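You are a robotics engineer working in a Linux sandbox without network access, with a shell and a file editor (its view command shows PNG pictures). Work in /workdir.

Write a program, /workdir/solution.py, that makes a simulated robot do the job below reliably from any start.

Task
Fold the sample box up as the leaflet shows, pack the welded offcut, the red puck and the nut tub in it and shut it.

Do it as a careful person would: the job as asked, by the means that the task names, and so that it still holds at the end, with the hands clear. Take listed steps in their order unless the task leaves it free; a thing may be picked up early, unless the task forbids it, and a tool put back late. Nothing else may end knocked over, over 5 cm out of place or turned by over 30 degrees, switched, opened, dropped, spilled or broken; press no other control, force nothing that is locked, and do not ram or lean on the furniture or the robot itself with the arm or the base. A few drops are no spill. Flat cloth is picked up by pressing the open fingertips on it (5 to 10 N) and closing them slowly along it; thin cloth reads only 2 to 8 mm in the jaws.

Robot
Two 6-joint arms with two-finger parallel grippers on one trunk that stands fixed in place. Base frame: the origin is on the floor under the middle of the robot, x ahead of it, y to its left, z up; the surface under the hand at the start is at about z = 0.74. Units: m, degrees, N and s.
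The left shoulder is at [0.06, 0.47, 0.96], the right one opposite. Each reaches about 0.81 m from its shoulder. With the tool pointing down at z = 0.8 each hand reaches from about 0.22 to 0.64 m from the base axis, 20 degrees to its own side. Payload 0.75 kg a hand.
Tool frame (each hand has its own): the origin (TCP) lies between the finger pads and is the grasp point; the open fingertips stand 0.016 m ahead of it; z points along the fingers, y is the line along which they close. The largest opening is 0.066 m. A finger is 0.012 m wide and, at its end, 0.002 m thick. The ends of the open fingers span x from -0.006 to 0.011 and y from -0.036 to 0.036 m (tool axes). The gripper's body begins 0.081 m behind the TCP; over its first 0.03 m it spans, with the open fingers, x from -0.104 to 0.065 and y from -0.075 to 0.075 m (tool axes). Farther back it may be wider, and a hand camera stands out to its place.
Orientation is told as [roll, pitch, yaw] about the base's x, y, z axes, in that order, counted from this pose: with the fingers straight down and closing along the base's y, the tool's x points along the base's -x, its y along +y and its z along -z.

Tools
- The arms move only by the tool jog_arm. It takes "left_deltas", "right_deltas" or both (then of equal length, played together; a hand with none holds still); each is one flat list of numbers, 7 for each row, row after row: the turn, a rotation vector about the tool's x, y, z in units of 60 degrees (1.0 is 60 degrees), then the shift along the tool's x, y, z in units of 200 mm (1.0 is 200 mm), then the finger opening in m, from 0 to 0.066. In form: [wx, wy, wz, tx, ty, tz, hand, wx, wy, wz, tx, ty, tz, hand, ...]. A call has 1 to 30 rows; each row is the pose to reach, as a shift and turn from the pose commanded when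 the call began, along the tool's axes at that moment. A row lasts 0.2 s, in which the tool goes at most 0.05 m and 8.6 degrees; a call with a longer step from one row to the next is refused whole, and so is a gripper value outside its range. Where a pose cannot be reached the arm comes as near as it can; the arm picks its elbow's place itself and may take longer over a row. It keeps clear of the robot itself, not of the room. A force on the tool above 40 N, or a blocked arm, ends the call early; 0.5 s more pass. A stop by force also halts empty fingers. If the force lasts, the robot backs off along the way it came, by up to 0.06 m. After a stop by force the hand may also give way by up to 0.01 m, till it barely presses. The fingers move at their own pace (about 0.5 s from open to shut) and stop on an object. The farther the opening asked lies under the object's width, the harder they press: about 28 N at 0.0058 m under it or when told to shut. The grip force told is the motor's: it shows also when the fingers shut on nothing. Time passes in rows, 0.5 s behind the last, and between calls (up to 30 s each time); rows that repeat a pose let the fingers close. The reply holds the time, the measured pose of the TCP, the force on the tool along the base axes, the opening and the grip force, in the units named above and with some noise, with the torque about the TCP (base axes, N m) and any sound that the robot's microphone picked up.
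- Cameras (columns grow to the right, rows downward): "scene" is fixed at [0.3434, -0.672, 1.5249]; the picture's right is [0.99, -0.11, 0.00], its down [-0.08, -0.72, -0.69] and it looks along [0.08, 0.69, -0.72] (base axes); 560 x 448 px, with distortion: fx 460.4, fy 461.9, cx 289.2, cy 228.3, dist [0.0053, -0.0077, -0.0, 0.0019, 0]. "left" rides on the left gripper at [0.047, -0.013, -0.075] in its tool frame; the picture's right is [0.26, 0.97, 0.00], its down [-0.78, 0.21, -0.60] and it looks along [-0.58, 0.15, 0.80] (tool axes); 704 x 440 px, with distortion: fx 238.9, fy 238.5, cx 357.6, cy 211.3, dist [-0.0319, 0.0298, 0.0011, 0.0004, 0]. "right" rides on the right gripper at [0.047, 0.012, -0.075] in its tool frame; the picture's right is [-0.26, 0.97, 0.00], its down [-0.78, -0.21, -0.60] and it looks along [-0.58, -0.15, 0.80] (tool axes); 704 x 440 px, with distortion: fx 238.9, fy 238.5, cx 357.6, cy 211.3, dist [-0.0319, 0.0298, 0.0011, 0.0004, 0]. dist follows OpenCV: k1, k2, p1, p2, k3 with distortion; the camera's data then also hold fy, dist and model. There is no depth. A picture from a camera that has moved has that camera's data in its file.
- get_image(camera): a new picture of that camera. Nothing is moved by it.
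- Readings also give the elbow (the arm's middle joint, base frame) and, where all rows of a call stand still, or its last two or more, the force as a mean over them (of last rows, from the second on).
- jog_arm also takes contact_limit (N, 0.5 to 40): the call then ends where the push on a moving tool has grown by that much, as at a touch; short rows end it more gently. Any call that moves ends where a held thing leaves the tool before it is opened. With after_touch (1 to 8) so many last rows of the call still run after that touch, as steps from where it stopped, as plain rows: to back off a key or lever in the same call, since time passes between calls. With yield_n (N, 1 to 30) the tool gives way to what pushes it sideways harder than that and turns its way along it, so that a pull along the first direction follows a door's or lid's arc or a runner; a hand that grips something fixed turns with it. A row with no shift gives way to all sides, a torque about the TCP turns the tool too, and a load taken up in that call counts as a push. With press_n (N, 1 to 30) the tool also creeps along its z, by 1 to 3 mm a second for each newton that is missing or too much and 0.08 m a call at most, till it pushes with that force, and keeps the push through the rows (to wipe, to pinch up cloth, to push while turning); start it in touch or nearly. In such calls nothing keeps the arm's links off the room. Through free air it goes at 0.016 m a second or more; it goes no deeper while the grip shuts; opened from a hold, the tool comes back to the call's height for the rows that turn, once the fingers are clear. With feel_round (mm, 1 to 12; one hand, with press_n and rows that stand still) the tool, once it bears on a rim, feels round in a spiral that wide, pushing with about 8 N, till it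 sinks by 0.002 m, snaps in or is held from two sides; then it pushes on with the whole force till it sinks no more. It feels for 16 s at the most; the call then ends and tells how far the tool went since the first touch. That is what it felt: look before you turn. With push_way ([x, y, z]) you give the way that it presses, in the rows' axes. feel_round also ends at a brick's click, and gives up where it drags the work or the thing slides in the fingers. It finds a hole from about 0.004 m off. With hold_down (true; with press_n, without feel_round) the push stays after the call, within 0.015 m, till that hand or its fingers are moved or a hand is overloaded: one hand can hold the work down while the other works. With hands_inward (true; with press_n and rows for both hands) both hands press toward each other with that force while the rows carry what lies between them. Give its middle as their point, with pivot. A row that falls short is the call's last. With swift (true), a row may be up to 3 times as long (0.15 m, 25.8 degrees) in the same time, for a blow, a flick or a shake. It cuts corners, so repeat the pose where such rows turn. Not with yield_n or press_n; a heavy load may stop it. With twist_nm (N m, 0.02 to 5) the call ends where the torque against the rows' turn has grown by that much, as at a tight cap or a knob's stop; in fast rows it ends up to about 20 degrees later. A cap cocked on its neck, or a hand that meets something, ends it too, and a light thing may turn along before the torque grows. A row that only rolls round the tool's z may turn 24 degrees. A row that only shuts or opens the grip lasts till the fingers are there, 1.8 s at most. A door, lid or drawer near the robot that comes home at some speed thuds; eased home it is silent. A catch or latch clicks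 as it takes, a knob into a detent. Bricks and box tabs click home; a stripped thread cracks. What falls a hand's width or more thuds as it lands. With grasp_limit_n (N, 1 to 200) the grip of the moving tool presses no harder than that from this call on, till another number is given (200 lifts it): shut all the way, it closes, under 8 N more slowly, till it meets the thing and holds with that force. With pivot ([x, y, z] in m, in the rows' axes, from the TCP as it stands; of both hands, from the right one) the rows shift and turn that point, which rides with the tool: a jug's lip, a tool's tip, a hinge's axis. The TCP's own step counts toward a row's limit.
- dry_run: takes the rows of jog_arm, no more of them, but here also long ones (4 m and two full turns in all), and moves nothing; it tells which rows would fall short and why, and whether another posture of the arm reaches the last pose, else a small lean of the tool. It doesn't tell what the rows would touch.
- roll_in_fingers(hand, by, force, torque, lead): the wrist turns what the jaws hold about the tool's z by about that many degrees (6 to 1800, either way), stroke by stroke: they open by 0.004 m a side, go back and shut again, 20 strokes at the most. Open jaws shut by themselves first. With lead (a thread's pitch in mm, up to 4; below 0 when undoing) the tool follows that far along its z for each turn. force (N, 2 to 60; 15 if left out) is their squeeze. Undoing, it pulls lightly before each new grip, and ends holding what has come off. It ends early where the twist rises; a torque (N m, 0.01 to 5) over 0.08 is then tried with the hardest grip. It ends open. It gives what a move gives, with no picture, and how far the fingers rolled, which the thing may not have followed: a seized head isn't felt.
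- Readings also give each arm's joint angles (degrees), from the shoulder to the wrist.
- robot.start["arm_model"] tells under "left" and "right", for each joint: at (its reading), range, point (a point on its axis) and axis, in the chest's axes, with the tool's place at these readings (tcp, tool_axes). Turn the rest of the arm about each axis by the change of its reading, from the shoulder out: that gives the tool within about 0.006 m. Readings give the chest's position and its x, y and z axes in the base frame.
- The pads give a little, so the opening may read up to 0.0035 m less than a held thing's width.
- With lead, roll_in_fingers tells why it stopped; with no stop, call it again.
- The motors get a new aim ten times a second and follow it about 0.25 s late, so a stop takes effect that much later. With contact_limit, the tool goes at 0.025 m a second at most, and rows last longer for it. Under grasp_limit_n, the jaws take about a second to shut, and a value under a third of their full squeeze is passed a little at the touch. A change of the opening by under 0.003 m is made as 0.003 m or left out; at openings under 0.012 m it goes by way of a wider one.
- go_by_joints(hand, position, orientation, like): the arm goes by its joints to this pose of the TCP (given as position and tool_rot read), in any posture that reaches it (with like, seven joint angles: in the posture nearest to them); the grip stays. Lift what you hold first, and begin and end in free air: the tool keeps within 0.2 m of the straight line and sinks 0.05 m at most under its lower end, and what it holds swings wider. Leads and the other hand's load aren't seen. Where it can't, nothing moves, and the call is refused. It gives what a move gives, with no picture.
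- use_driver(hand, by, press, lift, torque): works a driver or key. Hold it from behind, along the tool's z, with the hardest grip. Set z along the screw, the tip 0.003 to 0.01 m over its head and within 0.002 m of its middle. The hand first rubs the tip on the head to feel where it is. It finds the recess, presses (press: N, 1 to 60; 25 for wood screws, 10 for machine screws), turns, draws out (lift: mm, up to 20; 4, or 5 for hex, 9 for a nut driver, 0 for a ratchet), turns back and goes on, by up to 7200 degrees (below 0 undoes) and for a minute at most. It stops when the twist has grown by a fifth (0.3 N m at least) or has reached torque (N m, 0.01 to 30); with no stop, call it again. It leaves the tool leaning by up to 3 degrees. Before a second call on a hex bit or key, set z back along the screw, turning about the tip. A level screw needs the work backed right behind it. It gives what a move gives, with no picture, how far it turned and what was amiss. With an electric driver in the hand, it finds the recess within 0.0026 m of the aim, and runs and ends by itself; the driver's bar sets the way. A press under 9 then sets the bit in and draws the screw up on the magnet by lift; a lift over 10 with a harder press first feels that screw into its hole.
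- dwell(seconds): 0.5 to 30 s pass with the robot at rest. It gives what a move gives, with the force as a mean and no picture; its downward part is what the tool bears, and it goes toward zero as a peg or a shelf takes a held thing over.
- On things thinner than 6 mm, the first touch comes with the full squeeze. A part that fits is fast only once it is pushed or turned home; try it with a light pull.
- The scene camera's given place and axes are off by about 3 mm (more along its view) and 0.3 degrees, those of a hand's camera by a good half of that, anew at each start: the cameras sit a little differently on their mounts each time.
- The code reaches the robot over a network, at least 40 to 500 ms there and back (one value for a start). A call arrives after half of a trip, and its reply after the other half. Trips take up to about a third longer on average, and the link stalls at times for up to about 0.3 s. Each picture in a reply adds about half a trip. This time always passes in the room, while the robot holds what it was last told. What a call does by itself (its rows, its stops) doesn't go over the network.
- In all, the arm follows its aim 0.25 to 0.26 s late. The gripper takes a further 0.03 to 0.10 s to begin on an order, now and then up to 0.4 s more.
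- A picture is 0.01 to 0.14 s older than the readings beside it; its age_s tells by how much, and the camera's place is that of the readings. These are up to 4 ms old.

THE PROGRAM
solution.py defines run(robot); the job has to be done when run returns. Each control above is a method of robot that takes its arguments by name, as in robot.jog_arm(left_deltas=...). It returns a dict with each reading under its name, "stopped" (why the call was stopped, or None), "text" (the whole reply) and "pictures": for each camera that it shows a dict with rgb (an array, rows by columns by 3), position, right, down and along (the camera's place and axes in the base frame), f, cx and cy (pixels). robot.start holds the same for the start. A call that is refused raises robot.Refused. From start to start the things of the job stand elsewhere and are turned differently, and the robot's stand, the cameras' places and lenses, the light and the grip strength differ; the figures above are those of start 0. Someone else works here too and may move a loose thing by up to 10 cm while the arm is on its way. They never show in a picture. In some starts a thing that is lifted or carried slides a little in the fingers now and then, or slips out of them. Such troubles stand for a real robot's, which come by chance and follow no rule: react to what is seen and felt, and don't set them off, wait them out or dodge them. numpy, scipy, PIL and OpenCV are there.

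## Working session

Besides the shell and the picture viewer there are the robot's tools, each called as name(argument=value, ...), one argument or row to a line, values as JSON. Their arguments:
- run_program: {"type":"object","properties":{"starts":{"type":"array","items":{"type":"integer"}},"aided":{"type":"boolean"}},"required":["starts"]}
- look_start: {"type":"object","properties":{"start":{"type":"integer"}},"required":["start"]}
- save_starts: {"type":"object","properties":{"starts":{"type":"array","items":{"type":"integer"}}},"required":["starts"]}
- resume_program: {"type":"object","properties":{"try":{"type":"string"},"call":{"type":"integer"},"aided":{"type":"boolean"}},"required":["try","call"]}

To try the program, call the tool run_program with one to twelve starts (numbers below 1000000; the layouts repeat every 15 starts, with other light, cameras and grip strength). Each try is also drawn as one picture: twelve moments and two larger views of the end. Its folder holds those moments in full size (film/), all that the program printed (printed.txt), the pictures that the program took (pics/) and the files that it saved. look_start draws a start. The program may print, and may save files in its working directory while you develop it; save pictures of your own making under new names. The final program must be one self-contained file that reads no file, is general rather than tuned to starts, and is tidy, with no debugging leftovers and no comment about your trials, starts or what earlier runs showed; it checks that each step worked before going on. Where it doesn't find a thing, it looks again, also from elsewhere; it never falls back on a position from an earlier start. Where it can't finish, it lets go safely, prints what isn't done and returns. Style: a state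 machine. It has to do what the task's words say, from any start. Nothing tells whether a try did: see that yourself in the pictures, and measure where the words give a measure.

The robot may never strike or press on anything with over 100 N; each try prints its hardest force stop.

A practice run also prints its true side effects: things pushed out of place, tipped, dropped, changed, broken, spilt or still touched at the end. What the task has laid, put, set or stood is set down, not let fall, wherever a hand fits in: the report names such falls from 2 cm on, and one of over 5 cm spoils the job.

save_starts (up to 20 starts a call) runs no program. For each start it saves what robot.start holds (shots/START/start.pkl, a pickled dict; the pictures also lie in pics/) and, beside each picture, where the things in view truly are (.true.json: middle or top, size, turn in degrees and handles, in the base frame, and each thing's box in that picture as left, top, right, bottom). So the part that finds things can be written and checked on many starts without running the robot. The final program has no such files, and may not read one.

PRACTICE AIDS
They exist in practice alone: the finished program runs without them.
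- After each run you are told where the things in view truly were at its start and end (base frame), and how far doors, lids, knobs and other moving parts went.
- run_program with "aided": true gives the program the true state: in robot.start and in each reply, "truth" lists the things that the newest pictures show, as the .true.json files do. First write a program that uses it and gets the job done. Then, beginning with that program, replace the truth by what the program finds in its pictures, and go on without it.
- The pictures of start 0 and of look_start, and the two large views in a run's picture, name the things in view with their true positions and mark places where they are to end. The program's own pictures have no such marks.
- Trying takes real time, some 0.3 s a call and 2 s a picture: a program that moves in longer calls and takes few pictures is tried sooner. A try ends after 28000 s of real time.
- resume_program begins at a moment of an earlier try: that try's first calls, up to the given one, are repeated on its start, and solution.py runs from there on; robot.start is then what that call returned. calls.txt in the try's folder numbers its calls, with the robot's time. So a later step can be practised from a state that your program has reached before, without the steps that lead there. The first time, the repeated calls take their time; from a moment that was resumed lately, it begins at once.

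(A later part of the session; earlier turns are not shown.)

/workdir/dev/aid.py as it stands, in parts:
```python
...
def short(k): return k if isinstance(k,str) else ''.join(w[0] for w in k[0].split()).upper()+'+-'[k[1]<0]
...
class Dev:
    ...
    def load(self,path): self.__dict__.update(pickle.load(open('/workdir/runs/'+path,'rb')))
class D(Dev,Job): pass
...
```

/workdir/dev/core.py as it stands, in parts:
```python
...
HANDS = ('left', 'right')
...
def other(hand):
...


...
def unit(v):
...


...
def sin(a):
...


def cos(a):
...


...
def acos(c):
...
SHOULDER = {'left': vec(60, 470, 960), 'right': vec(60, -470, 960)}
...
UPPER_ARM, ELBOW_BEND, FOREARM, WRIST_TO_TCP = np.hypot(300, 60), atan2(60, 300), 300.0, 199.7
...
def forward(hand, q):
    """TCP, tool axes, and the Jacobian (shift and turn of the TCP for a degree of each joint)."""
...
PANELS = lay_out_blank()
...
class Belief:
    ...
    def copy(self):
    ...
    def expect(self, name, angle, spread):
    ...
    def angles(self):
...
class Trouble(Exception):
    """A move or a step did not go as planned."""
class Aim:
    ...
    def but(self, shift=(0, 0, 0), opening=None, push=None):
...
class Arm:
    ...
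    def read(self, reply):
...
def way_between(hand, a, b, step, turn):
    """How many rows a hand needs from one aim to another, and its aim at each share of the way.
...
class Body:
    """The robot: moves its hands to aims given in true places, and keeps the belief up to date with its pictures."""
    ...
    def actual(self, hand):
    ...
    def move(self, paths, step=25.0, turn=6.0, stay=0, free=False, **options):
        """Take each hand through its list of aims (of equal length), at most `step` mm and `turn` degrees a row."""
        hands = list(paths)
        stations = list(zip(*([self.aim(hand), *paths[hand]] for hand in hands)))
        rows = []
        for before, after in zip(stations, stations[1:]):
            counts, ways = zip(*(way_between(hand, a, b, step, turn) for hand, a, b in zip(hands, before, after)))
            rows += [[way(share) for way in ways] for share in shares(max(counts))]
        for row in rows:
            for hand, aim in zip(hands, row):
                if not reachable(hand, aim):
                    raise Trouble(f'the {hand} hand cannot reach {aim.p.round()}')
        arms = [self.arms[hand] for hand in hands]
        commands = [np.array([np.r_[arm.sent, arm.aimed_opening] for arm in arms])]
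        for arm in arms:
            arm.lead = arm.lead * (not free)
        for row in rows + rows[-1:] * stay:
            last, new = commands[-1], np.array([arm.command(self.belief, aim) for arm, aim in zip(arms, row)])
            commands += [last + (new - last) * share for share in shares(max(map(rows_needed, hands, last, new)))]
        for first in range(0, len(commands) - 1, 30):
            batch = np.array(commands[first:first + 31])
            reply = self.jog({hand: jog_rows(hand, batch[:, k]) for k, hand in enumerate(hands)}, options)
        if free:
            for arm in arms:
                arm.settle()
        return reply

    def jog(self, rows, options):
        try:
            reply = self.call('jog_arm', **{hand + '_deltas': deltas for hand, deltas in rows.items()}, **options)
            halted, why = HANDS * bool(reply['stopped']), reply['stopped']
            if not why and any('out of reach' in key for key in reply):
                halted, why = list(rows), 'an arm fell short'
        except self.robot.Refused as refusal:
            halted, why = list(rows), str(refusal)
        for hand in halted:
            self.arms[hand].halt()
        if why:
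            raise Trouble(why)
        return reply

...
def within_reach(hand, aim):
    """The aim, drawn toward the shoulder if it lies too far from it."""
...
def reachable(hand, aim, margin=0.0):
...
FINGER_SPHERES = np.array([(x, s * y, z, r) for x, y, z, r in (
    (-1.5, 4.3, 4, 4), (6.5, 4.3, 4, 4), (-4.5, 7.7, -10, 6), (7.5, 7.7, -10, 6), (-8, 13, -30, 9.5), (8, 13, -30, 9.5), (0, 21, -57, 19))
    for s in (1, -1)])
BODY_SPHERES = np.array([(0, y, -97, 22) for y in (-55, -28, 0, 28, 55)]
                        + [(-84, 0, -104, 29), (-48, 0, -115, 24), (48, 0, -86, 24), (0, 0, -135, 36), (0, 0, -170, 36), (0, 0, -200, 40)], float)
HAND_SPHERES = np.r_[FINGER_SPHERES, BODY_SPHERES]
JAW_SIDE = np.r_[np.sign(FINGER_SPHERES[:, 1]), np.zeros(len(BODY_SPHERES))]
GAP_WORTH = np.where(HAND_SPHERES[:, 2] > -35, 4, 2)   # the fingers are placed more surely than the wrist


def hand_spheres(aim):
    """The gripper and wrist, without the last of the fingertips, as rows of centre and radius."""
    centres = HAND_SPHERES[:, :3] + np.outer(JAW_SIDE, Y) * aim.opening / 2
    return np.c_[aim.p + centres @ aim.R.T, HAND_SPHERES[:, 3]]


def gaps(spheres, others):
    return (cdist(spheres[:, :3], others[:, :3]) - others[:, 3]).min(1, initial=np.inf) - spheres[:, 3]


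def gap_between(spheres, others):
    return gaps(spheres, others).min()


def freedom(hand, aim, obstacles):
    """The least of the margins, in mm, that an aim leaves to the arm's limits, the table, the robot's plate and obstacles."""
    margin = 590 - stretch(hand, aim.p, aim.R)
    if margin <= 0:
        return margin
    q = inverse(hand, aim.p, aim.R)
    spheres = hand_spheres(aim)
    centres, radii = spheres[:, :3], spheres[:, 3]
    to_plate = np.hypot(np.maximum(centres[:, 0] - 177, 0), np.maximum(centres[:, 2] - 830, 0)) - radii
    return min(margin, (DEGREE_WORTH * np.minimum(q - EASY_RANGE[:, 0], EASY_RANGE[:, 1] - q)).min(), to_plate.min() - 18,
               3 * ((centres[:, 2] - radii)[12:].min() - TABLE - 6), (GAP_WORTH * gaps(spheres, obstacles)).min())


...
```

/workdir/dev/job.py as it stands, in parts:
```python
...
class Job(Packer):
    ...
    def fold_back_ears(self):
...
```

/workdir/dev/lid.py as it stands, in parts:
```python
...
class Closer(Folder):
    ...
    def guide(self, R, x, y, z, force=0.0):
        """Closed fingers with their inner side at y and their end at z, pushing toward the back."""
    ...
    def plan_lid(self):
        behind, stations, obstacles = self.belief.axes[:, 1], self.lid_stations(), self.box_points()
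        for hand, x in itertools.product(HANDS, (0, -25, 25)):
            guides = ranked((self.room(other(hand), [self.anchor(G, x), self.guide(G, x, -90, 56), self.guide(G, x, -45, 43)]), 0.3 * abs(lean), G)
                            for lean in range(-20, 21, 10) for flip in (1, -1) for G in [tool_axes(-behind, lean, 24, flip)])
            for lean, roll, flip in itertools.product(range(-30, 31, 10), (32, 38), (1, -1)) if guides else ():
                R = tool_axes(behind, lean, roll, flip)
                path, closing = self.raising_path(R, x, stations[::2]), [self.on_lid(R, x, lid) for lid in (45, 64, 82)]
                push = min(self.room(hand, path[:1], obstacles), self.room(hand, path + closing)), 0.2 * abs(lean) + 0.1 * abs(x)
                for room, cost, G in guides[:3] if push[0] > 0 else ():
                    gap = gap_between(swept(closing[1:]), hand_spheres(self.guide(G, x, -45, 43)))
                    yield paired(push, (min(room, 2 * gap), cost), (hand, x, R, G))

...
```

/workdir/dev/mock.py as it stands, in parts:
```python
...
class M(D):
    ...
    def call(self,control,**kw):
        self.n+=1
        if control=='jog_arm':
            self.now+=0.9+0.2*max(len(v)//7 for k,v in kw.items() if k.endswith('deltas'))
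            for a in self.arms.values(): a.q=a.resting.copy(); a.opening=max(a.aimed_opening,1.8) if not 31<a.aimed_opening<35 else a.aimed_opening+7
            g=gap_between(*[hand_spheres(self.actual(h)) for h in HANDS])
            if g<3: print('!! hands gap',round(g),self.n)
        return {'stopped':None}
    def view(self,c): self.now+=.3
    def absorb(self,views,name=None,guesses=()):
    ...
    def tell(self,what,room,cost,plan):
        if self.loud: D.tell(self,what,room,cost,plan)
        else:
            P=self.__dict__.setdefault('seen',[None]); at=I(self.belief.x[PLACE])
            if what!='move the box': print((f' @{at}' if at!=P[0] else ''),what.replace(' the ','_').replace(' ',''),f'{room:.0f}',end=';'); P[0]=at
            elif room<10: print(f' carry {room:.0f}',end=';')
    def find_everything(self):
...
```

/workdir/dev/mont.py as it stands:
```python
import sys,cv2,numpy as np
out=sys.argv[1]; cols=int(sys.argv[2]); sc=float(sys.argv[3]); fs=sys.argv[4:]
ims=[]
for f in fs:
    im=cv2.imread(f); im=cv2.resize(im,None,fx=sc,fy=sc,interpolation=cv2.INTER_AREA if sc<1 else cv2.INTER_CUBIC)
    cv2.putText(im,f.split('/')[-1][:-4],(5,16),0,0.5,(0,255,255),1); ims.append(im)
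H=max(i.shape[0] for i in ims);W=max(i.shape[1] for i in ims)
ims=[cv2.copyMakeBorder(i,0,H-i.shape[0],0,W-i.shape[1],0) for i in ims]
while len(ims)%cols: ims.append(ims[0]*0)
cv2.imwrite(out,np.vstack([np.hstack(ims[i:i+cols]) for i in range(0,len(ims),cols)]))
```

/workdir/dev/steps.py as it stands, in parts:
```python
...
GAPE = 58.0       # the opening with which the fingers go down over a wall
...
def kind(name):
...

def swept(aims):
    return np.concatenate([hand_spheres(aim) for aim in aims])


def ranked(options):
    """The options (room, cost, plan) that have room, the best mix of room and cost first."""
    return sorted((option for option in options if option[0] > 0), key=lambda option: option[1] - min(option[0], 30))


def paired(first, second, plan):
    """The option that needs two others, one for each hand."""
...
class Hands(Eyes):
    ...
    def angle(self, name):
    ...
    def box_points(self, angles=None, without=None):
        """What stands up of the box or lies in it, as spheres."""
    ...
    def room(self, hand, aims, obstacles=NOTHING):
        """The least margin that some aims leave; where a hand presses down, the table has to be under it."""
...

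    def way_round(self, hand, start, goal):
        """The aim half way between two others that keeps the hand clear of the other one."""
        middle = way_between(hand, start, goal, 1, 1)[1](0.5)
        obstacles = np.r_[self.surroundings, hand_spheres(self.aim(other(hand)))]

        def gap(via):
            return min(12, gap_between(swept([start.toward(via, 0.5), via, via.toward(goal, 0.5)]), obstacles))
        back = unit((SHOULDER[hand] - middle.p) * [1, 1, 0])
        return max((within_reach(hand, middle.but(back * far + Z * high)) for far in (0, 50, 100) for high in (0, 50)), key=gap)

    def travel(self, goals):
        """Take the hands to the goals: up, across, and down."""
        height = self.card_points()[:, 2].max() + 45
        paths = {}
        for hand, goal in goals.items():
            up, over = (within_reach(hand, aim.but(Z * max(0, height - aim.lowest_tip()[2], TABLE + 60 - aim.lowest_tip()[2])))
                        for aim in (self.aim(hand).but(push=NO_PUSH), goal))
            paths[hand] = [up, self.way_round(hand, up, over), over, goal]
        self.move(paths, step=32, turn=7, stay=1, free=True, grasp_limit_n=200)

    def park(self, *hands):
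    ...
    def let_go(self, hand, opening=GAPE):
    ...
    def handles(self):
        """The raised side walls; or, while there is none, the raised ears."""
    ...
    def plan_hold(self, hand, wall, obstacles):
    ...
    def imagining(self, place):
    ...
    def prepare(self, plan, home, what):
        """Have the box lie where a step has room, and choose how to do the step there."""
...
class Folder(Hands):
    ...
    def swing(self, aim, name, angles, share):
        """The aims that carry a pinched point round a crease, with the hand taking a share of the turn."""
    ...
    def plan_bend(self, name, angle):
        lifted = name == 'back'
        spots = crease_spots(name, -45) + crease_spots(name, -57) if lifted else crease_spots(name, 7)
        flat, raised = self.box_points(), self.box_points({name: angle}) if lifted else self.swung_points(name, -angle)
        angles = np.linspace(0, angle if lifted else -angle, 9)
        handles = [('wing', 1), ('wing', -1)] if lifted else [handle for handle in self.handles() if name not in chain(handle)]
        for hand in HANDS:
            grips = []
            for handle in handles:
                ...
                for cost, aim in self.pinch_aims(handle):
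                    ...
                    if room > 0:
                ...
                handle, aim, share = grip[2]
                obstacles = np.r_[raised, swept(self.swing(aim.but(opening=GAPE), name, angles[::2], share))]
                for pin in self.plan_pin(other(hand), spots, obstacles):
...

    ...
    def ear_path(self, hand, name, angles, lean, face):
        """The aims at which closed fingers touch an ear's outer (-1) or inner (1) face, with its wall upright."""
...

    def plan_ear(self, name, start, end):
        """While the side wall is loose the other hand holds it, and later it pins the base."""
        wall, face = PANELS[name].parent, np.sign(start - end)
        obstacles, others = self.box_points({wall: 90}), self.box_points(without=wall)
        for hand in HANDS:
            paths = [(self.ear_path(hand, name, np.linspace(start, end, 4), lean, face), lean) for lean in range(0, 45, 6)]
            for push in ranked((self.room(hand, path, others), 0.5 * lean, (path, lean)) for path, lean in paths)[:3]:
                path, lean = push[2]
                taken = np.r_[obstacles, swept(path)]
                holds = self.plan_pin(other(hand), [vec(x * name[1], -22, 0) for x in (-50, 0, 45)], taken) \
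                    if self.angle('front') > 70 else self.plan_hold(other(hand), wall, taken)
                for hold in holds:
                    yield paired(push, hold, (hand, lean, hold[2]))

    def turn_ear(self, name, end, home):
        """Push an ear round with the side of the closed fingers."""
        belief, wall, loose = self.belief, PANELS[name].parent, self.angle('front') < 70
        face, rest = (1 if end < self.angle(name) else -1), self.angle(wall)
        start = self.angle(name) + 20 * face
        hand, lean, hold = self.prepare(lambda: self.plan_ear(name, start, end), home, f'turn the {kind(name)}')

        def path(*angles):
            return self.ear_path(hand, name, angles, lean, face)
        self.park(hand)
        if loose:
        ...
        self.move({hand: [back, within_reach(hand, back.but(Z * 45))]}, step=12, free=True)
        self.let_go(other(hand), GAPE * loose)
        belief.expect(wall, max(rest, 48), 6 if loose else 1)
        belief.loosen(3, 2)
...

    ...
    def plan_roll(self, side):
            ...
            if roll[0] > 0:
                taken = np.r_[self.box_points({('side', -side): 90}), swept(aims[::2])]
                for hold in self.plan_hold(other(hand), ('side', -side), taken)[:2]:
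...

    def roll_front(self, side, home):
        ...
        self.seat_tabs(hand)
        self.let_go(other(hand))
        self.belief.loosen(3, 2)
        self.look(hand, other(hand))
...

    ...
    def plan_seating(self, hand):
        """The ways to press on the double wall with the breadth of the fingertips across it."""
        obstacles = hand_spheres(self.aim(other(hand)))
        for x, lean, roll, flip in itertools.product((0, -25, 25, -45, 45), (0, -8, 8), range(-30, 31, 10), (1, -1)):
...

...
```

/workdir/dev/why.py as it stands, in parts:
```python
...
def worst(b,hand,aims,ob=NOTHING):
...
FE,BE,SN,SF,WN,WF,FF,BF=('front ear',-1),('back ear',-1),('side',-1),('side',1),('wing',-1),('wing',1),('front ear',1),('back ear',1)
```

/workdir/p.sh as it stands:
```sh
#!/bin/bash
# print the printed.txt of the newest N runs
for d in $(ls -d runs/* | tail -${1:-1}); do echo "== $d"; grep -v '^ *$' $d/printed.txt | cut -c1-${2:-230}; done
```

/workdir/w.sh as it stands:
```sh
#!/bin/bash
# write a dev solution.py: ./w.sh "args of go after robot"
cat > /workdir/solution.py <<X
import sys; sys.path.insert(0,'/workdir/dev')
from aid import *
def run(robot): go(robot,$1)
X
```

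```bash
cd /workdir/dev; cat > q6.py <<'E'
from why import *
b=M.__new__(M); b.load('071_start13/state_398.pkl'); M.loud=True
print({short(k):round(v) for k,v in b.belief.angles.items()}, b.belief.x[PLACE])
for name in (BE,BF):
  print(name)
  for place in [b.belief.x[PLACE].copy(),vec(410,0,0),vec(410,0,-20),vec(410,-30,20)]:
    with b.imagining(place):
        for hand in HANDS:
            others=b.box_points(without=PANELS[name].parent)
            print(I(place),hand,[ (lean,worst(b,hand,b.ear_path(hand,name,np.linspace(-20,180,4),lean,-1),others)) for lean in (0,12,24,36)])
        o=ranked(b.plan_ear(name,-20,180))[:2]
        for x in o: b.tell('',*x)
E
python3 q6.py; grep tuck ../runs/050_start13/printed.txt
```

```text
{'front': 89, 'top': 80, 'inner': 98, 'back': 2, 'lid': -3, 'flap': 1, 'S+': 89, 'FE+': 89, 'BE+': -1, 'W+': 7, 'S-': 90, 'FE-': 89, 'BE-': -2, 'W-': 9} [417.4  11.4   9.9]
('back ear', -1)
[417 11 10] left [(0, 'q1(49):26'), (12, 'q1(42):36'), (24, 'q4(15):14'), (36, 'q3(-173):-55')]
[417 11 10] right [(0, 'reach:-29'), (12, 'q1(61):8'), (24, 'q1(52):21'), (36, 'q4(9):3')]
  >  room 14: r 30 [50 -22 5][0 -4 -9]
  >  room 2: r 18 [50 -22 4][0 -2 -10]
[410 0 0] left [(0, 'q1(48):27'), (12, 'q1(41):37'), (24, 'q4(14):12'), (36, 'q3(-175):-60')]
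[410 0 0] right [(0, 'reach:-34'), (12, 'q1(62):6'), (24, 'q1(53):19'), (36, 'q4(9):2')]
  >  room 6: r 24 [50 -22 6][-1 -5 -8]
  >  room 5: r 18 [50 -22 6][-1 -5 -8]
[410 0 -20] left [(0, 'q1(46):30'), (12, 'q1(40):39'), (24, 'q4(13):11'), (36, 'q3(177):-63')]
[410 0 -20] right [(0, 'reach:-66'), (12, 'reach:-25'), (24, 'q1(61):7'), (36, 'q4(14):11')]
[410 -30 20] left [(0, 'q1(59):11'), (12, 'plate:24'), (24, 'plate:13'), (36, 'q4(1):-13')]
[410 -30 20] right [(0, 'q1(55):16'), (12, 'plate:24'), (24, 'plate:13'), (36, 'q4(3):-10')]
  >  room 4: l 12 [50 -22 4][2 1 -10]
  >  room 1: l 6 [50 -22 4][0 2 -10]
('back ear', 1)
[417 11 10] left [(0, 'reach:-11'), (12, 'q1(56):15'), (24, 'q1(49):26'), (36, 'q4(7):-3')]
[417 11 10] right [(0, 'reach:-143'), (12, 'reach:-102'), (24, 'reach:-63'), (36, 'reach:-27')]
  >  room 21: l 18 [-50 -22 4][1 1 -10]
  >  room 15: l 12 [-50 -22 4][1 1 -10]
[410 0 0] left [(0, 'reach:-27'), (12, 'q1(60):9'), (24, 'q1(52):21'), (36, 'q4(10):3')]
[410 0 0] right [(0, 'reach:-126'), (12, 'reach:-85'), (24, 'reach:-46'), (36, 'q1(73):-11')]
  >  room 14: l 18 [-50 -22 4][2 1 -10]
  >  room 10: l 24 [-50 -22 4][2 1 -10]
[410 0 -20] left [(0, 'reach:-55'), (12, 'reach:-14'), (24, 'q1(58):12'), (36, 'q4(15):15')]
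[410 0 -20] right [(0, 'reach:-110'), (12, 'reach:-69'), (24, 'reach:-29'), (36, 'q1(66):0')]
  >  room 5: l 24 [-50 -22 4][2 1 -10]
  >  room 7: l 24 [-50 -22 5][2 3 -9]
[410 -30 20] left [(0, 'reach:-22'), (12, 'q1(59):11'), (24, 'q1(51):23'), (36, 'q4(7):-1')]
[410 -30 20] right [(0, 'reach:-106'), (12, 'reach:-65'), (24, 'reach:-25'), (36, 'q1(64):2')]
  >  room 18: l 18 [-50 -22 4][1 2 -10]
  >  room 23: l 24 [-50 -22 4][1 2 -10]
   tuck ('back ear', -1) left 12 [ 50.  -22.    4.8] [-0.5  3.7 -9.3]
   tuck ('back ear', 1) left 12 [-50.  -22.    4.1] [ 1.8  1.1 -9.8]
```

```bash
cd /workdir/dev; cat > q7.py <<'E'
from why import *
class M2(M):
    def call(self,control,**kw):
        if control=='jog_arm' and getattr(self,'watch',0):
            for h in HANDS:
                if h+'_deltas' in kw:
                    p,R,_=forward(h,self.was[h]); o=self.aim(other(h))
                    for i,r in enumerate(np.reshape(kw[h+'_deltas'],(-1,7))):
                        a=Aim(p+R@r[3:6]*200,R@rot(r[:3]*60),r[6]*1000); g=gaps(hand_spheres(a),hand_spheres(o))
                        print(i+1,I(a.p),I(a.R[:,2]*10),I(a.R[:,0]*10),round(g.min()),g.argmin(),end=' | ')
            print(I(o.p),I(o.R[:,2]*10),I(o.R[:,0]*10)); raise StopIteration
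        r=M.call(self,control,**kw); self.was={h:self.arms[h].sent.copy() for h in HANDS}; return r
    def press(self,*a): M.press(self,*a); self.watch=1
b=M2.__new__(M2); b.load('071_start13/state_398.pkl'); M.loud=True
try: b.fold_back_ears()
except StopIteration: pass
E
python3 q7.py
```

```text
  > turn the back ear room 2: r 18 [50 -22 4][0 -2 -10]
1 [332 -331 986] [1 0 -10] [-8 -6 0] 255 4 | 2 [335 -295 976] [1 0 -10] [-8 -6 -1] 223 0 | 3 [333 -265 967] [1 0 -10] [-8 -6 -1] 198 0 | 4 [330 -235 957] [1 1 -10] [-8 -6 -1] 174 0 | 5 [327 -205 947] [1 1 -10] [-7 -7 -1] 151 0 | 6 [325 -175 937] [1 1 -10] [-7 -7 -2] 130 0 | 7 [323 -146 927] [1 1 -10] [-7 -7 -2] 109 1 | 8 [320 -116 918] [2 1 -10] [-6 -8 -2] 86 1 | 9 [317 -86 908] [2 2 -10] [-6 -8 -2] 69 1 | 10 [314 -57 898] [2 2 -10] [-6 -8 -3] 62 1 | 11 [311 -28 888] [2 2 -10] [-5 -8 -3] 65 5 | 12 [308 2 879] [2 2 -10] [-5 -8 -3] 67 19 | 13 [305 31 869] [2 3 -9] [-4 -8 -3] 73 14 | 14 [302 58 859] [2 3 -9] [-4 -9 -3] 65 14 | 15 [299 86 849] [2 3 -9] [-4 -9 -3] 64 14 | 16 [297 83 813] [2 3 -9] [-4 -9 -3] 61 14 | 17 [297 83 813] [2 3 -9] [-4 -9 -3] 61 14 | [468 -1 761] [1 -2 -10] [5 9 -1]Traceback (most recent call last):
  File "/workdir/dev/core.py", line 723, in jog
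    reply = self.call('jog_arm', **{hand + '_deltas': deltas for hand, deltas in rows.items()}, **options)
  File "/workdir/dev/q7.py", line 11, in call
    print(I(o.p),I(o.R[:,2]*10),I(o.R[:,0]*10)); raise StopIteration
                                                 ^^^^^^^^^^^^^^^^^^^
StopIteration

During handling of the above exception, another exception occurred:

Traceback (most recent call last):
  File "/workdir/dev/q7.py", line 15, in <module>
    try: b.fold_back_ears()
         ~~~~~~~~~~~~~~~~^^
  File "/workdir/dev/job.py", line 180, in fold_back_ears
    self.fold_ear(('back ear', side), 180, 72, self.home('back ears'))
    ~~~~~~~~~~~~~^^^^^^^^^^^^^^^^^^^^^^^^^^^^^^^^^^^^^^^^^^^^^^^^^^^^^
  File "/workdir/dev/job.py", line 162, in fold_ear
    self.turn_ear(ear, end, home)
    ~~~~~~~~~~~~~^^^^^^^^^^^^^^^^
  File "/workdir/dev/steps.py", line 524, in turn_ear
    self.travel({hand: within_reach(hand, path(start)[0].but(Z * 40))})
    ~~~~~~~~~~~^^^^^^^^^^^^^^^^^^^^^^^^^^^^^^^^^^^^^^^^^^^^^^^^^^^^^^^^
  File "/workdir/dev/steps.py", line 141, in travel
    self.move(paths, step=32, turn=7, stay=1, free=True, grasp_limit_n=200)
    ~~~~~~~~~^^^^^^^^^^^^^^^^^^^^^^^^^^^^^^^^^^^^^^^^^^^^^^^^^^^^^^^^^^^^^^
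  File "/workdir/dev/core.py", line 715, in move
    reply = self.jog({hand: jog_rows(hand, batch[:, k]) for k, hand in enumerate(hands)}, options)
  File "/workdir/dev/core.py", line 727, in jog
    except self.robot.Refused as refusal:
           ^^^^^^^^^^
AttributeError: 'M2' object has no attribute 'robot'. Did you mean: 'room'?
```

```bash
cd /workdir; grep -B2 blocked runs/*/printed.txt | cut -c1-210 | head -20; cat > solution.py <<'E'
import sys; sys.path.insert(0,'/workdir/dev')
from aid import *
def run(robot):
    print(robot.start['text'][:1500])
    for c in ('scene','left','right'): robot.get_image(camera=c)
    print(' '*3000)
E
```

```text
runs/071_start13/printed.txt-  > turn the back ear room 2: r 18 [50 -22 4][0 -2 -10]
runs/071_start13/printed.txt-[404] pressed: |l e[-1 1 0] o0
runs/071_start13/printed.txt:   !! 405 stopped in row 16 (left hand): the arm was blocked (hand on something outside); the commanded pose is now the measured one
runs/071_start13/printed.txt:fold_back_ears: stopped in row 16 (left hand): the arm was blocked (hand on something outside); the commanded pose is now the measured one
```

resume_program(
  try="071_start13",
  call=405,
)

```text
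start 13: the program ran to its end; ended at 745 s after 3 calls; force stops 0; side effects: labbox is still touched; picture: runs/072_start13/film.png
truly, at the start (base frame, m): sample box middle [0.418, -0.005, 0.741], turned -11.0 degrees; welded offcut middle [0.452, -0.307, 0.751], turned 140.0 degrees; sample box inside top [0.418, -0.003, 0.743], turned -11.0 degrees; red puck middle [0.405, -0.23, 0.75], turned -86.0 degrees; nut tub middle [0.454, 0.294, 0.753], turned -41.0 degrees; sample box left back ear middle [0.333, 0.091, 0.741], turned to 0.0 degrees (shut 90.0, open 0.0); sample box left lid wing middle [0.357, 0.163, 0.741], turned to 0.0 degrees (shut 90.0, open 0.0); sample box left side middle [0.317, 0.015, 0.741], turned to 0.0 degrees (shut 90.0, open 0.0); sample box back wall middle [0.433, 0.071, 0.741], turned to -0.0 degrees (shut 90.0, open 0.0); sample box inner wall middle [0.394, -0.124, 0.741], turned to 0.0 degrees (shut 90.0, open 0.0); sample box lid middle [0.447, 0.142, 0.741], turned to -0.0 degrees (shut 90.0, open 0.0); sample box wall top middle [0.398, -0.103, 0.741], turned to -0.0 degrees (shut 90.0, open 0.0); sample box front wall middle [0.402, -0.081, 0.741], turned to -0.0 degrees (shut 90.0, open 0.0); sample box lid flap middle [0.461, 0.209, 0.741], turned to 0.0 degrees (shut 90.0, open 0.0); sample box left front ear middle [0.302, -0.062, 0.741], turned to 0.0 degrees (shut 90.0, open 0.0); sample box right front ear middle [0.503, -0.102, 0.741], turned to -0.0 degrees (shut 90.0, open 0.0)
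truly, at the end (base frame, m): sample box middle [0.418, 0.012, 0.741], turned 10.0 degrees; welded offcut middle [0.452, -0.307, 0.751], turned 140.0 degrees; sample box inside top [0.418, 0.014, 0.743], turned 10.0 degrees; red puck middle [0.377, -0.261, 0.75], turned -56.0 degrees; nut tub middle [0.454, 0.294, 0.753], turned -41.0 degrees; sample box right front ear middle [0.489, -0.032, 0.76], turned to 89.4 degrees (shut 90.0, open 0.0); sample box right side middle [0.501, 0.027, 0.76], turned to 89.3 degrees (shut 90.0, open 0.0); sample box inner wall middle [0.428, -0.039, 0.761], turned to 97.9 degrees (shut 90.0, open 0.0); sample box front wall middle [0.429, -0.046, 0.76], turned to 89.2 degrees (shut 90.0, open 0.0); sample box wall top middle [0.428, -0.043, 0.779], turned to 80.9 degrees (shut 90.0, open 0.0); sample box left side middle [0.335, -0.003, 0.76], turned to 88.1 degrees (shut 90.0, open 0.0); sample box left back ear middle [0.321, 0.072, 0.76], turned to -0.1 degrees (shut 90.0, open 0.0); sample box right back ear middle [0.488, 0.103, 0.76], turned to -1.0 degrees (shut 90.0, open 0.0); sample box back wall middle [0.404, 0.088, 0.742], turned to 0.0 degrees (shut 90.0, open 0.0); sample box left front ear middle [0.367, -0.054, 0.761], turned to 89.4 degrees (shut 90.0, open 0.0); sample box left lid wing middle [0.3, 0.145, 0.744], turned to 9.3 degrees (shut 90.0, open 0.0)
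truly, parts that move: sample box left back ear turns from 90 (shut) to 0 (open) degrees: 0 at the start, -0.1 to 0 on the way, -0.1 at the end; sample box left lid wing turns from 90 (shut) to 0 (open) degrees: 0 at the start, 0 to 9.3 on the way, 9.3 at the end; sample box left side turns from 90 (shut) to 0 (open) degrees: 0 at the start, 0 to 90.1 on the way, 88.1 at the end; sample box back wall turns from 90 (shut) to 0 (open) degrees: -0 at the start, -0.1 to 0.6 on the way, 0 at the end; sample box inner wall turns from 90 (shut) to 0 (open) degrees: 0 at the start, -0.6 to 109.8 on the way, 97.9 at the end; sample box lid turns from 90 (shut) to 0 (open) degrees: -0 at the start, -0.1 to 0.1 on the way, -0 at the end; sample box wall top turns from 90 (shut) to 0 (open) degrees: -0 at the start, -0.6 to 97.3 on the way, 80.9 at the end; sample box front wall turns from 90 (shut) to 0 (open) degrees: -0 at the start, -0 to 92 on the way, 89.2 at the end
```

```bash
cd /workdir; ./p.sh 1 170 | head -24; ls runs/072_start13/pics | grep png | tail -4; cd runs/072_start13; python3 ../../dev/mont.py /tmp/m.png 3 0.8 $(ls pics/*.png | tail -3)
```

```text
== runs/072_start13
time: 744.7
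left_position: [0.4695, 0.0024, 0.7603]
left_tool_rot: [7.5, -8.3, -120.8]
left_force: [3.2, -4.0, 0.4]
left_wrist_torque: [-0.03, -0.2, -0.01]
left_opening: 0.0
left_grasp_force: 24.5
left_joint angles: [46.9, 65.4, 0.0, 38.9, 6.3, 66.2, -75.4]
left_elbow: [0.263, 0.2531, 1.0309]
right_position: [0.2989, 0.0385, 0.8459]
right_tool_rot: [-2.5, -16.5, 63.4]
right_force: [7.5, 16.8, -3.6]
right_wrist_torque: [-0.22, 0.03, 0.04]
right_opening: 0.0
right_grasp_force: 23.9
right_joint angles: [66.0, 38.0, 0.0, 76.1, -4.3, 49.7, 5.3]
right_elbow: [0.154, -0.2581, 1.16]
right hand out of reach, approached as far as the arm can: row 15 (row 15: the arm would meet the other arm; short by 0.013 m and 1.0 degrees)
right joints allow a turn about the tool's z of: [0.0, -180.0]
the left forearm leant on something, up to 20 N
chest position: [-0.0002, -0.0001, 0.9599]
chest axes: [[1.0, 0.0001, 0.0001], [-0.0001, 1.0, 0.0], [-0.0001, 0.0, 1.0]]
stops so far: 1
454_scene.png
455_left.png
456_right.png
```

View /tmp/m.png

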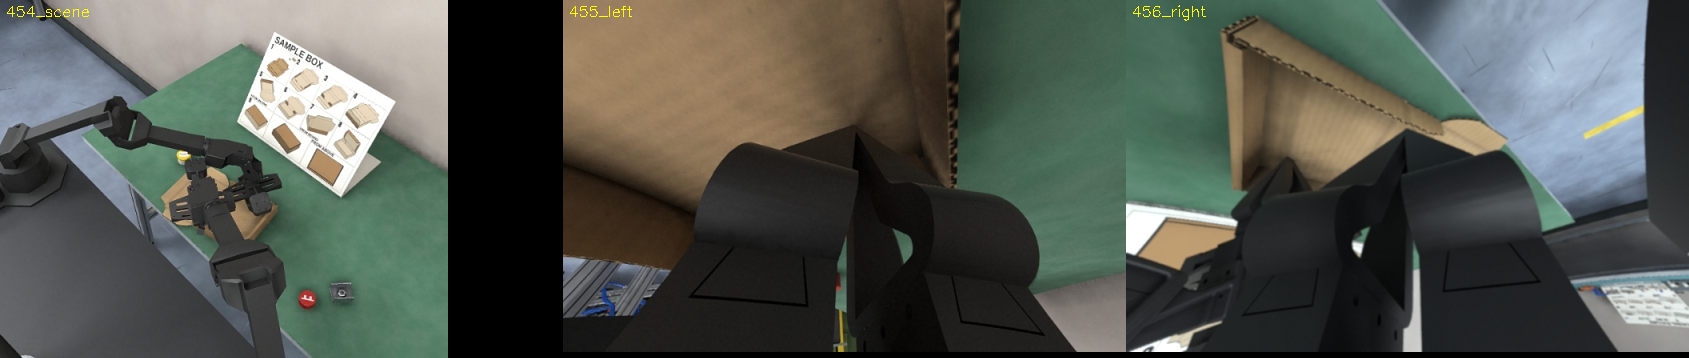

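```bash
cd /workdir/dev; python3 - <<'E'
import re
s=open('core.py').read()
s=s.replace('''HAND_SPHERES = np.r_[FINGER_SPHERES, BODY_SPHERES]
JAW_SIDE = np.r_[np.sign(FINGER_SPHERES[:, 1]), np.zeros(len(BODY_SPHERES))]
GAP_WORTH = np.where(HAND_SPHERES[:, 2] > -35, 4, 2)   # the fingers are placed more surely than the wrist


def hand_spheres(aim):
    """The gripper and wrist, without the last of the fingertips, as rows of centre and radius."""
    centres = HAND_SPHERES[:, :3] + np.outer(JAW_SIDE, Y) * aim.opening / 2
    return np.c_[aim.p + centres @ aim.R.T, HAND_SPHERES[:, 3]]
''','''HAND_SPHERES = np.r_[FINGER_SPHERES, BODY_SPHERES]
JAW_SIDE = np.r_[np.sign(FINGER_SPHERES[:, 1]), np.zeros(len(BODY_SPHERES))]
FOREARM_SHARES = np.linspace(0.16, 1, 6)
RADII = np.r_[HAND_SPHERES[:, 3], np.full(len(FOREARM_SHARES), 40)]
GAP_WORTH = np.where(RADII < 10, 4, 2)   # the fingers are placed more surely than the wrist


def arm_spheres(hand, aim):
    """The gripper without the last of its fingertips, the wrist and the forearm, as rows of centre and radius."""
    centres = aim.p + (HAND_SPHERES[:, :3] + np.outer(JAW_SIDE, Y) * aim.opening / 2) @ aim.R.T
    wrist = aim.p - WRIST_TO_TCP * aim.R[:, 2]
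    span, way = np.linalg.norm(wrist - SHOULDER[hand]), unit(wrist - SHOULDER[hand])
    bend = acos((UPPER_ARM ** 2 + span ** 2 - FOREARM ** 2) / (2 * UPPER_ARM * span))
    elbow = SHOULDER[hand] + UPPER_ARM * (way * cos(bend) + unit(Z - way * way[2]) * sin(bend))
    return np.c_[np.r_[centres, wrist + np.outer(FOREARM_SHARES, elbow - wrist)], RADII]


def gap_between_arms(aims):
    return gap_between(*(arm_spheres(hand, aims[hand]) for hand in HANDS))
''')
s=s.replace("spheres = hand_spheres(aim)\n    centres","spheres = arm_spheres(hand, aim)\n    centres")
s=s.replace('''        for row in rows:
            for hand, aim in zip(hands, row):
                if not reachable(hand, aim):
                    raise Trouble(f'the {hand} hand cannot reach {aim.p.round()}')
''','''        self.vet([dict(zip(hands, row)) for row in rows])
''')
s=s.replace('''    def jog(self, rows, options):''','''    def vet(self, rows):
        """Make sure that the hands can reach some rows of aims, and that the arms do not run into each other."""
        present = {hand: self.aim(hand) for hand in HANDS}
        least = min(gap_between_arms(present), 0) - 4
        for row in rows:
            for hand, aim in row.items():
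                if not reachable(hand, aim):
                    raise Trouble(f'the {hand} hand cannot reach {aim.p.round()}')
            if gap_between_arms({**present, **row}) < least:
                raise Trouble('the arms would meet')

    def jog(self, rows, options):''')
open('core.py','w').write(s)

s=open('steps.py').read()
s=s.replace('''def swept(aims):
    return np.concatenate([hand_spheres(aim) for aim in aims])
''','''def swept(hand, aims):
    """The room that an arm takes on its way down to the first of some aims, through them, and up from the last."""
    return np.concatenate([arm_spheres(hand, aim) for aim in (aims[0].but(Z * 45), *aims, aims[-1].but(Z * 45))])
''')
s=s.replace("key=lambda option: option[1] - min(option[0], 30))","key=lambda option: option[1] - min(option[0], 30) - 2 * min(option[0], 10))")
a=s.index("    def way_round"); b=s.index("    def travel")
s=s[:a]+'''    def way_round(self, hand, start, goal):
        """The aim half way between two others that keeps the arm clear of the other one."""
        middle = way_between(hand, start, goal, 1, 1)[1](0.5)
        obstacles = np.r_[self.surroundings, arm_spheres(other(hand), self.aim(other(hand)))]

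        def gap(via):
            aims = [way_between(hand, *ends, 1, 1)[1](share) for ends in ((start, via), (goal, via)) for share in (0.3, 0.65, 1)]
            return min(15, *(gap_between(arm_spheres(hand, aim), obstacles) for aim in aims))
        back = unit((SHOULDER[hand] - middle.p) * [1, 1, 0])
        return max((within_reach(hand, middle.but(back * far + Z * high)) for far in (0, 50, 100) for high in (0, 50)), key=gap)

'''+s[b:]
s=s.replace("swept(self.swing(aim.but(opening=GAPE), name, angles[::2], share))","swept(hand, self.swing(aim.but(opening=GAPE), name, angles[::2], share))")
s=s.replace("swept(aims[::2])","swept(hand, aims[::2])")
s=s.replace("obstacles = hand_spheres(self.aim(other(hand)))","obstacles = arm_spheres(other(hand), self.aim(other(hand)))")
a=s.index("    def plan_ear"); b=s.index("        self.travel({hand: within_reach(hand, path(start)[0].but(Z * 40))})")
s=s[:a]+'''    def plan_ear(self, name, start, end):
        """The other hand holds the ear's wall; or either side wall, once the double wall ties them together."""
        wall, face = PANELS[name].parent, np.sign(start - end)
        obstacles, others = self.box_points({wall: 90}), self.box_points(without=wall)
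        for hand in HANDS:
            paths = [(self.ear_path(hand, name, np.linspace(start, end, 4), lean, face), lean) for lean in range(0, 45, 6)]
            for push in ranked((self.room(hand, path, others), 0.5 * lean, (path, lean)) for path, lean in paths)[:3]:
                path, lean = push[2]
                for held in self.handles() if self.angle('front') > 70 else [wall]:
                    for hold in self.plan_hold(other(hand), held, np.r_[obstacles, swept(hand, path)]):
                        yield paired(push, hold, (hand, lean, held, hold[2]))

    def turn_ear(self, name, end, home):
        """Push an ear round with the side of the closed fingers."""
        belief, face = self.belief, 1 if end < self.angle(name) else -1
        start = self.angle(name) + 20 * face
        hand, lean, wall, hold = self.prepare(lambda: self.plan_ear(name, start, end), home, f'turn the {kind(name)}')
        rest = self.angle(wall)

        def path(*angles):
            return self.ear_path(hand, name, angles, lean, face)
        self.park(hand)
        self.hold(other(hand), wall, hold)
'''+s[b:]
s=s.replace('''        self.let_go(other(hand), GAPE * loose)
        belief.expect(wall, max(rest, 48), 6 if loose else 1)''','''        self.let_go(other(hand))
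        belief.expect(wall, max(rest, 48), 6 if rest < 85 else 1)''')
open('steps.py','w').write(s)
s=open('lid.py').read()
s=s.replace("gap = gap_between(swept(closing[1:]), hand_spheres(self.guide(G, x, -45, 43)))","gap = min(gap_between_arms({hand: aim, other(hand): self.guide(G, x, -45, 43)}) for aim in closing[1:])")
open('lid.py','w').write(s)
s=open('mock.py').read()
s=s.replace('''            g=gap_between(*[hand_spheres(self.actual(h)) for h in HANDS])
            if g<3: print('!! hands gap',round(g),self.n)
''','')
s=s.replace("    def view(self,c)","""    def vet(self,rows):
        P={h:self.aim(h) for h in HANDS}; g=min(gap_between_arms({**P,**r}) for r in rows)
        if g<5: print(f'!!gap{g:.0f}',end=' ')
        D.vet(self,rows)
    def view(self,c)""")
s=s.replace("if what!='move the box': print(","if what!='move the box':\n              if room<14: print(")
s=s.replace("print((f' @{at}' if at!=P[0] else ''),","print(at,")
open('mock.py','w').write(s)
s=open('why.py').read(); s=s.replace("hand_spheres(aim)","arm_spheres(hand,aim)"); open('why.py','w').write(s)
E
grep -n "hand_spheres" core.py sight.py steps.py lid.py job.py aid.py; sed -i 's/^            elif room<10: print(f. carry/            elif room<10: print(f'"'"' carry/' mock.py; (python3 mock.py 13 0 1 2 3 4 5 6 > /tmp/m1.txt 2>&1 & python3 mock.py 7 8 9 10 11 12 14 > /tmp/m2.txt 2>&1; wait); cat /tmp/m1.txt /tmp/m2.txt | cut -c1-700
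```

```text
13 edge [285, 285] leaf 685 [418 -5 -11] foldanear 9;[418 -5 -11] fold_frontear 9;[405 -45 28] bend_side 14;[405 -40 25] fold_flap 13;[410 -20 -22] pack_box 14;[410 -20 -22] pack_weldedoffcut 14;The box is folded, packed and shut.
   t=1215 n=452 cpu=25
0 edge [268, 279] leaf 730 [405 45 152] bend_side 14;[405 40 155] fold_flap 13;[410 20 202] pack_box 14;[410 20 202] pack_nuttub 14;The box is folded, packed and shut.
   t=1218 n=453 cpu=24
1 edge [364, 221] leaf 420 [441 147 34] foldanear 10;[441 147 34] fold_frontear 10;[405 -45 28] bend_side 14;[405 -40 25] fold_flap 13;[410 -20 -22] pack_box 14;[410 -20 -22] pack_weldedoffcut 14;The box is folded, packed and shut.
   t=1262 n=473 cpu=26
2 edge [217, 215] leaf 620 [405 45 152] bend_side 14;[405 40 155] fold_flap 13;[410 20 202] pack_box 13;[410 20 202] pack_nuttub 13;The box is folded, packed and shut.
   t=1191 n=449 cpu=25
3 edge [225, 225] leaf 645 [378 -15 -14] foldanear 4;[378 -15 -14] fold_frontear 4;[405 -45 28] bend_side 14;[405 -40 25] fold_flap 13;[410 -20 -22] pack_box 14;[410 -20 -22] pack_weldedoffcut 14;The box is folded, packed and shut.
   t=1196 n=441 cpu=24
4 edge [330, 330] leaf 690 [405 45 152] bend_side 14; carry 9;[425 0 180] turn_backear 11;[405 40 155] fold_flap 11;[410 20 202] pack_box 14;[410 20 202] pack_nuttub 14;The box is folded, packed and shut.
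   t=1209 n=447 cpu=25
5 edge [280, 280] leaf 640 [405 -45 28] bend_side 14;[405 -40 25] fold_flap 13;[410 -20 -22] pack_box 14;[410 -20 -22] pack_weldedoffcut 14;The box is folded, packed and shut.
   t=1216 n=452 cpu=25
6 edge [285, 287] leaf 695 [405 -45 28] bend_side 14;[405 -40 25] fold_flap 13;[410 -20 -22] pack_box 14;[410 -20 -22] pack_weldedoffcut 14;The box is folded, packed and shut.
   t=1182 n=440 cpu=24
7 edge [281, 280] leaf 615 [460 15 -164] foldanear 10;[460 15 -164] fold_frontear 10;[405 45 -208] bend_side 14;[405 40 -205] fold_flap 13;[410 20 -158] pack_box 14;[410 20 -158] pack_nuttub 14;The box is folded, packed and shut.
   t=1205 n=450 cpu=25
8 edge [214, 218] leaf 625 [405 45 -208] bend_side 14;[405 40 -205] fold_flap 13;[410 20 -158] pack_box 12;[410 20 -158] pack_weldedoffcut 12;[410 20 -158] pack_nuttub 14;The box is folded, packed and shut.
   t=1213 n=452 cpu=25
9 edge [280, 283] leaf 590 [453 92 -162] foldanear 5;[453 92 -162] fold_frontear 5;[405 45 -208] bend_side 14;[405 40 -205] fold_flap 13;[410 20 -158] pack_box 13;[410 20 -158] pack_nuttub 13;The box is folded, packed and shut.
   t=1194 n=450 cpu=25
10 edge [235, 235] leaf 615 [405 45 -208] bend_side 14;[405 40 -205] fold_flap 13;[410 20 -158] pack_box 14;[410 20 -158] pack_nuttub 14;The box is folded, packed and shut.
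   t=1196 n=450 cpu=25
11 edge [194, 193] leaf 615 [405 45 -208] bend_side 14;[405 40 -205] fold_flap 13;[395 45 -148] pack_box 5;[395 45 -148] pack_weldedoffcut 5;The box is folded, packed and shut.
   t=1243 n=464 cpu=44
12 edge [235, 236] leaf 670 [405 45 -208] bend_side 14;[405 40 -205] fold_flap 13;[410 20 -158] pack_box 14;[410 20 -158] pack_nuttub 14;The box is folded, packed and shut.
   t=1210 n=451 cpu=25
14 edge [275, 272] leaf 615 [405 -40 -19] foldanear 6;[405 -40 -19] fold_frontear 6;[405 -45 28] bend_side 14;[405 -40 25] fold_flap 13;[410 -20 -22] pack_box 14;[410 -20 -22] pack_weldedoffcut 14;The box is folded, packed and shut.
   t=1194 n=441 cpu=24
```

```bash
cd /workdir; ./w.sh "'fold_back_ears','071_start13/state_398.pkl',most=0"
```

```text
(no output)
```

resume_program(
  try="071_start13",
  call=398,
  aided=true,
)

```text
start 13: the program ran to its end; ended at 1258 s after 290 calls; force stops 0; side effects: none; picture: runs/073_start13/film.png
truly, at the start (base frame, m): sample box middle [0.418, -0.005, 0.741], turned -11.0 degrees; welded offcut middle [0.452, -0.307, 0.751], turned 140.0 degrees; sample box inside top [0.418, -0.003, 0.743], turned -11.0 degrees; red puck middle [0.405, -0.23, 0.75], turned -86.0 degrees; nut tub middle [0.454, 0.294, 0.753], turned -41.0 degrees; sample box left back ear middle [0.333, 0.091, 0.741], turned to 0.0 degrees (shut 90.0, open 0.0); sample box left lid wing middle [0.357, 0.163, 0.741], turned to 0.0 degrees (shut 90.0, open 0.0); sample box left side middle [0.317, 0.015, 0.741], turned to 0.0 degrees (shut 90.0, open 0.0); sample box back wall middle [0.433, 0.071, 0.741], turned to -0.0 degrees (shut 90.0, open 0.0); sample box inner wall middle [0.394, -0.124,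 0.741], turned to 0.0 degrees (shut 90.0, open 0.0); sample box lid middle [0.447, 0.142, 0.741], turned to -0.0 degrees (shut 90.0, open 0.0); sample box wall top middle [0.398, -0.103, 0.741], turned to -0.0 degrees (shut 90.0, open 0.0); sample box front wall middle [0.402, -0.081, 0.741], turned to -0.0 degrees (shut 90.0, open 0.0); sample box lid flap middle [0.461, 0.209, 0.741], turned to 0.0 degrees (shut 90.0, open 0.0); sample box left front ear middle [0.302, -0.062, 0.741], turned to 0.0 degrees (shut 90.0, open 0.0); sample box right front ear middle [0.503, -0.102, 0.741], turned to -0.0 degrees (shut 90.0, open 0.0)
truly, at the end (base frame, m): sample box middle [0.414, -0.023, 0.741], turned -22.0 degrees; welded offcut middle [0.453, -0.048, 0.754], turned 157.0 degrees; sample box inside top [0.414, -0.022, 0.743], turned -22.0 degrees; nut tub middle [0.415, -0.002, 0.756], turned -71.0 degrees; sample box wall top middle [0.392, -0.075, 0.779], turned to 81.6 degrees (shut 90.0, open 0.0); sample box front wall middle [0.391, -0.078, 0.76], turned to 89.2 degrees (shut 90.0, open 0.0); sample box right front ear middle [0.449, -0.098, 0.76], turned to 89.4 degrees (shut 90.0, open 0.0); sample box inner wall middle [0.394, -0.072, 0.761], turned to 97.2 degrees (shut 90.0, open 0.0); sample box lid flap middle [0.395, -0.067, 0.764], turned to 84.7 degrees (shut 90.0, open 0.0); sample box lid middle [0.416, -0.016, 0.778], turned to 94.3 degrees (shut 90.0, open 0.0); sample box left lid wing middle [0.342, 0.012, 0.765], turned to 90.1 degrees (shut 90.0, open 0.0); sample box back wall middle [0.437, 0.033, 0.76], turned to 86.0 degrees (shut 90.0, open 0.0); sample box right side middle [0.492, -0.055, 0.76], turned to 89.0 degrees (shut 90.0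, open 0.0); sample box left side middle [0.336, 0.009, 0.76], turned to 89.7 degrees (shut 90.0, open 0.0); scrap tray middle [0.395, -0.67, 0.754], turned -90.0 degrees
truly, parts that move: sample box left back ear turns from 90 (shut) to 0 (open) degrees: 0 at the start, -0.1 to 172 on the way, 89.2 at the end; sample box left lid wing turns from 90 (shut) to 0 (open) degrees: 0 at the start, 0 to 172 on the way, 90.1 at the end; sample box left side turns from 90 (shut) to 0 (open) degrees: 0 at the start, 0 to 90.1 on the way, 89.7 at the end; sample box back wall turns from 90 (shut) to 0 (open) degrees: -0 at the start, -9.1 to 90.8 on the way, 86 at the end; sample box inner wall turns from 90 (shut) to 0 (open) degrees: 0 at the start, -0.6 to 109.8 on the way, 97.2 at the end; sample box lid turns from 90 (shut) to 0 (open) degrees: -0 at the start, -3.3 to 94.3 on the way, 94.3 at the end; sample box wall top turns from 90 (shut) to 0 (open) degrees: -0 at the start, -0.6 to 97.3 on the way, 81.6 at the end; sample box front wall turns from 90 (shut) to 0 (open) degrees: -0 at the start, -0 to 92 on the way, 89.2 at the end
```

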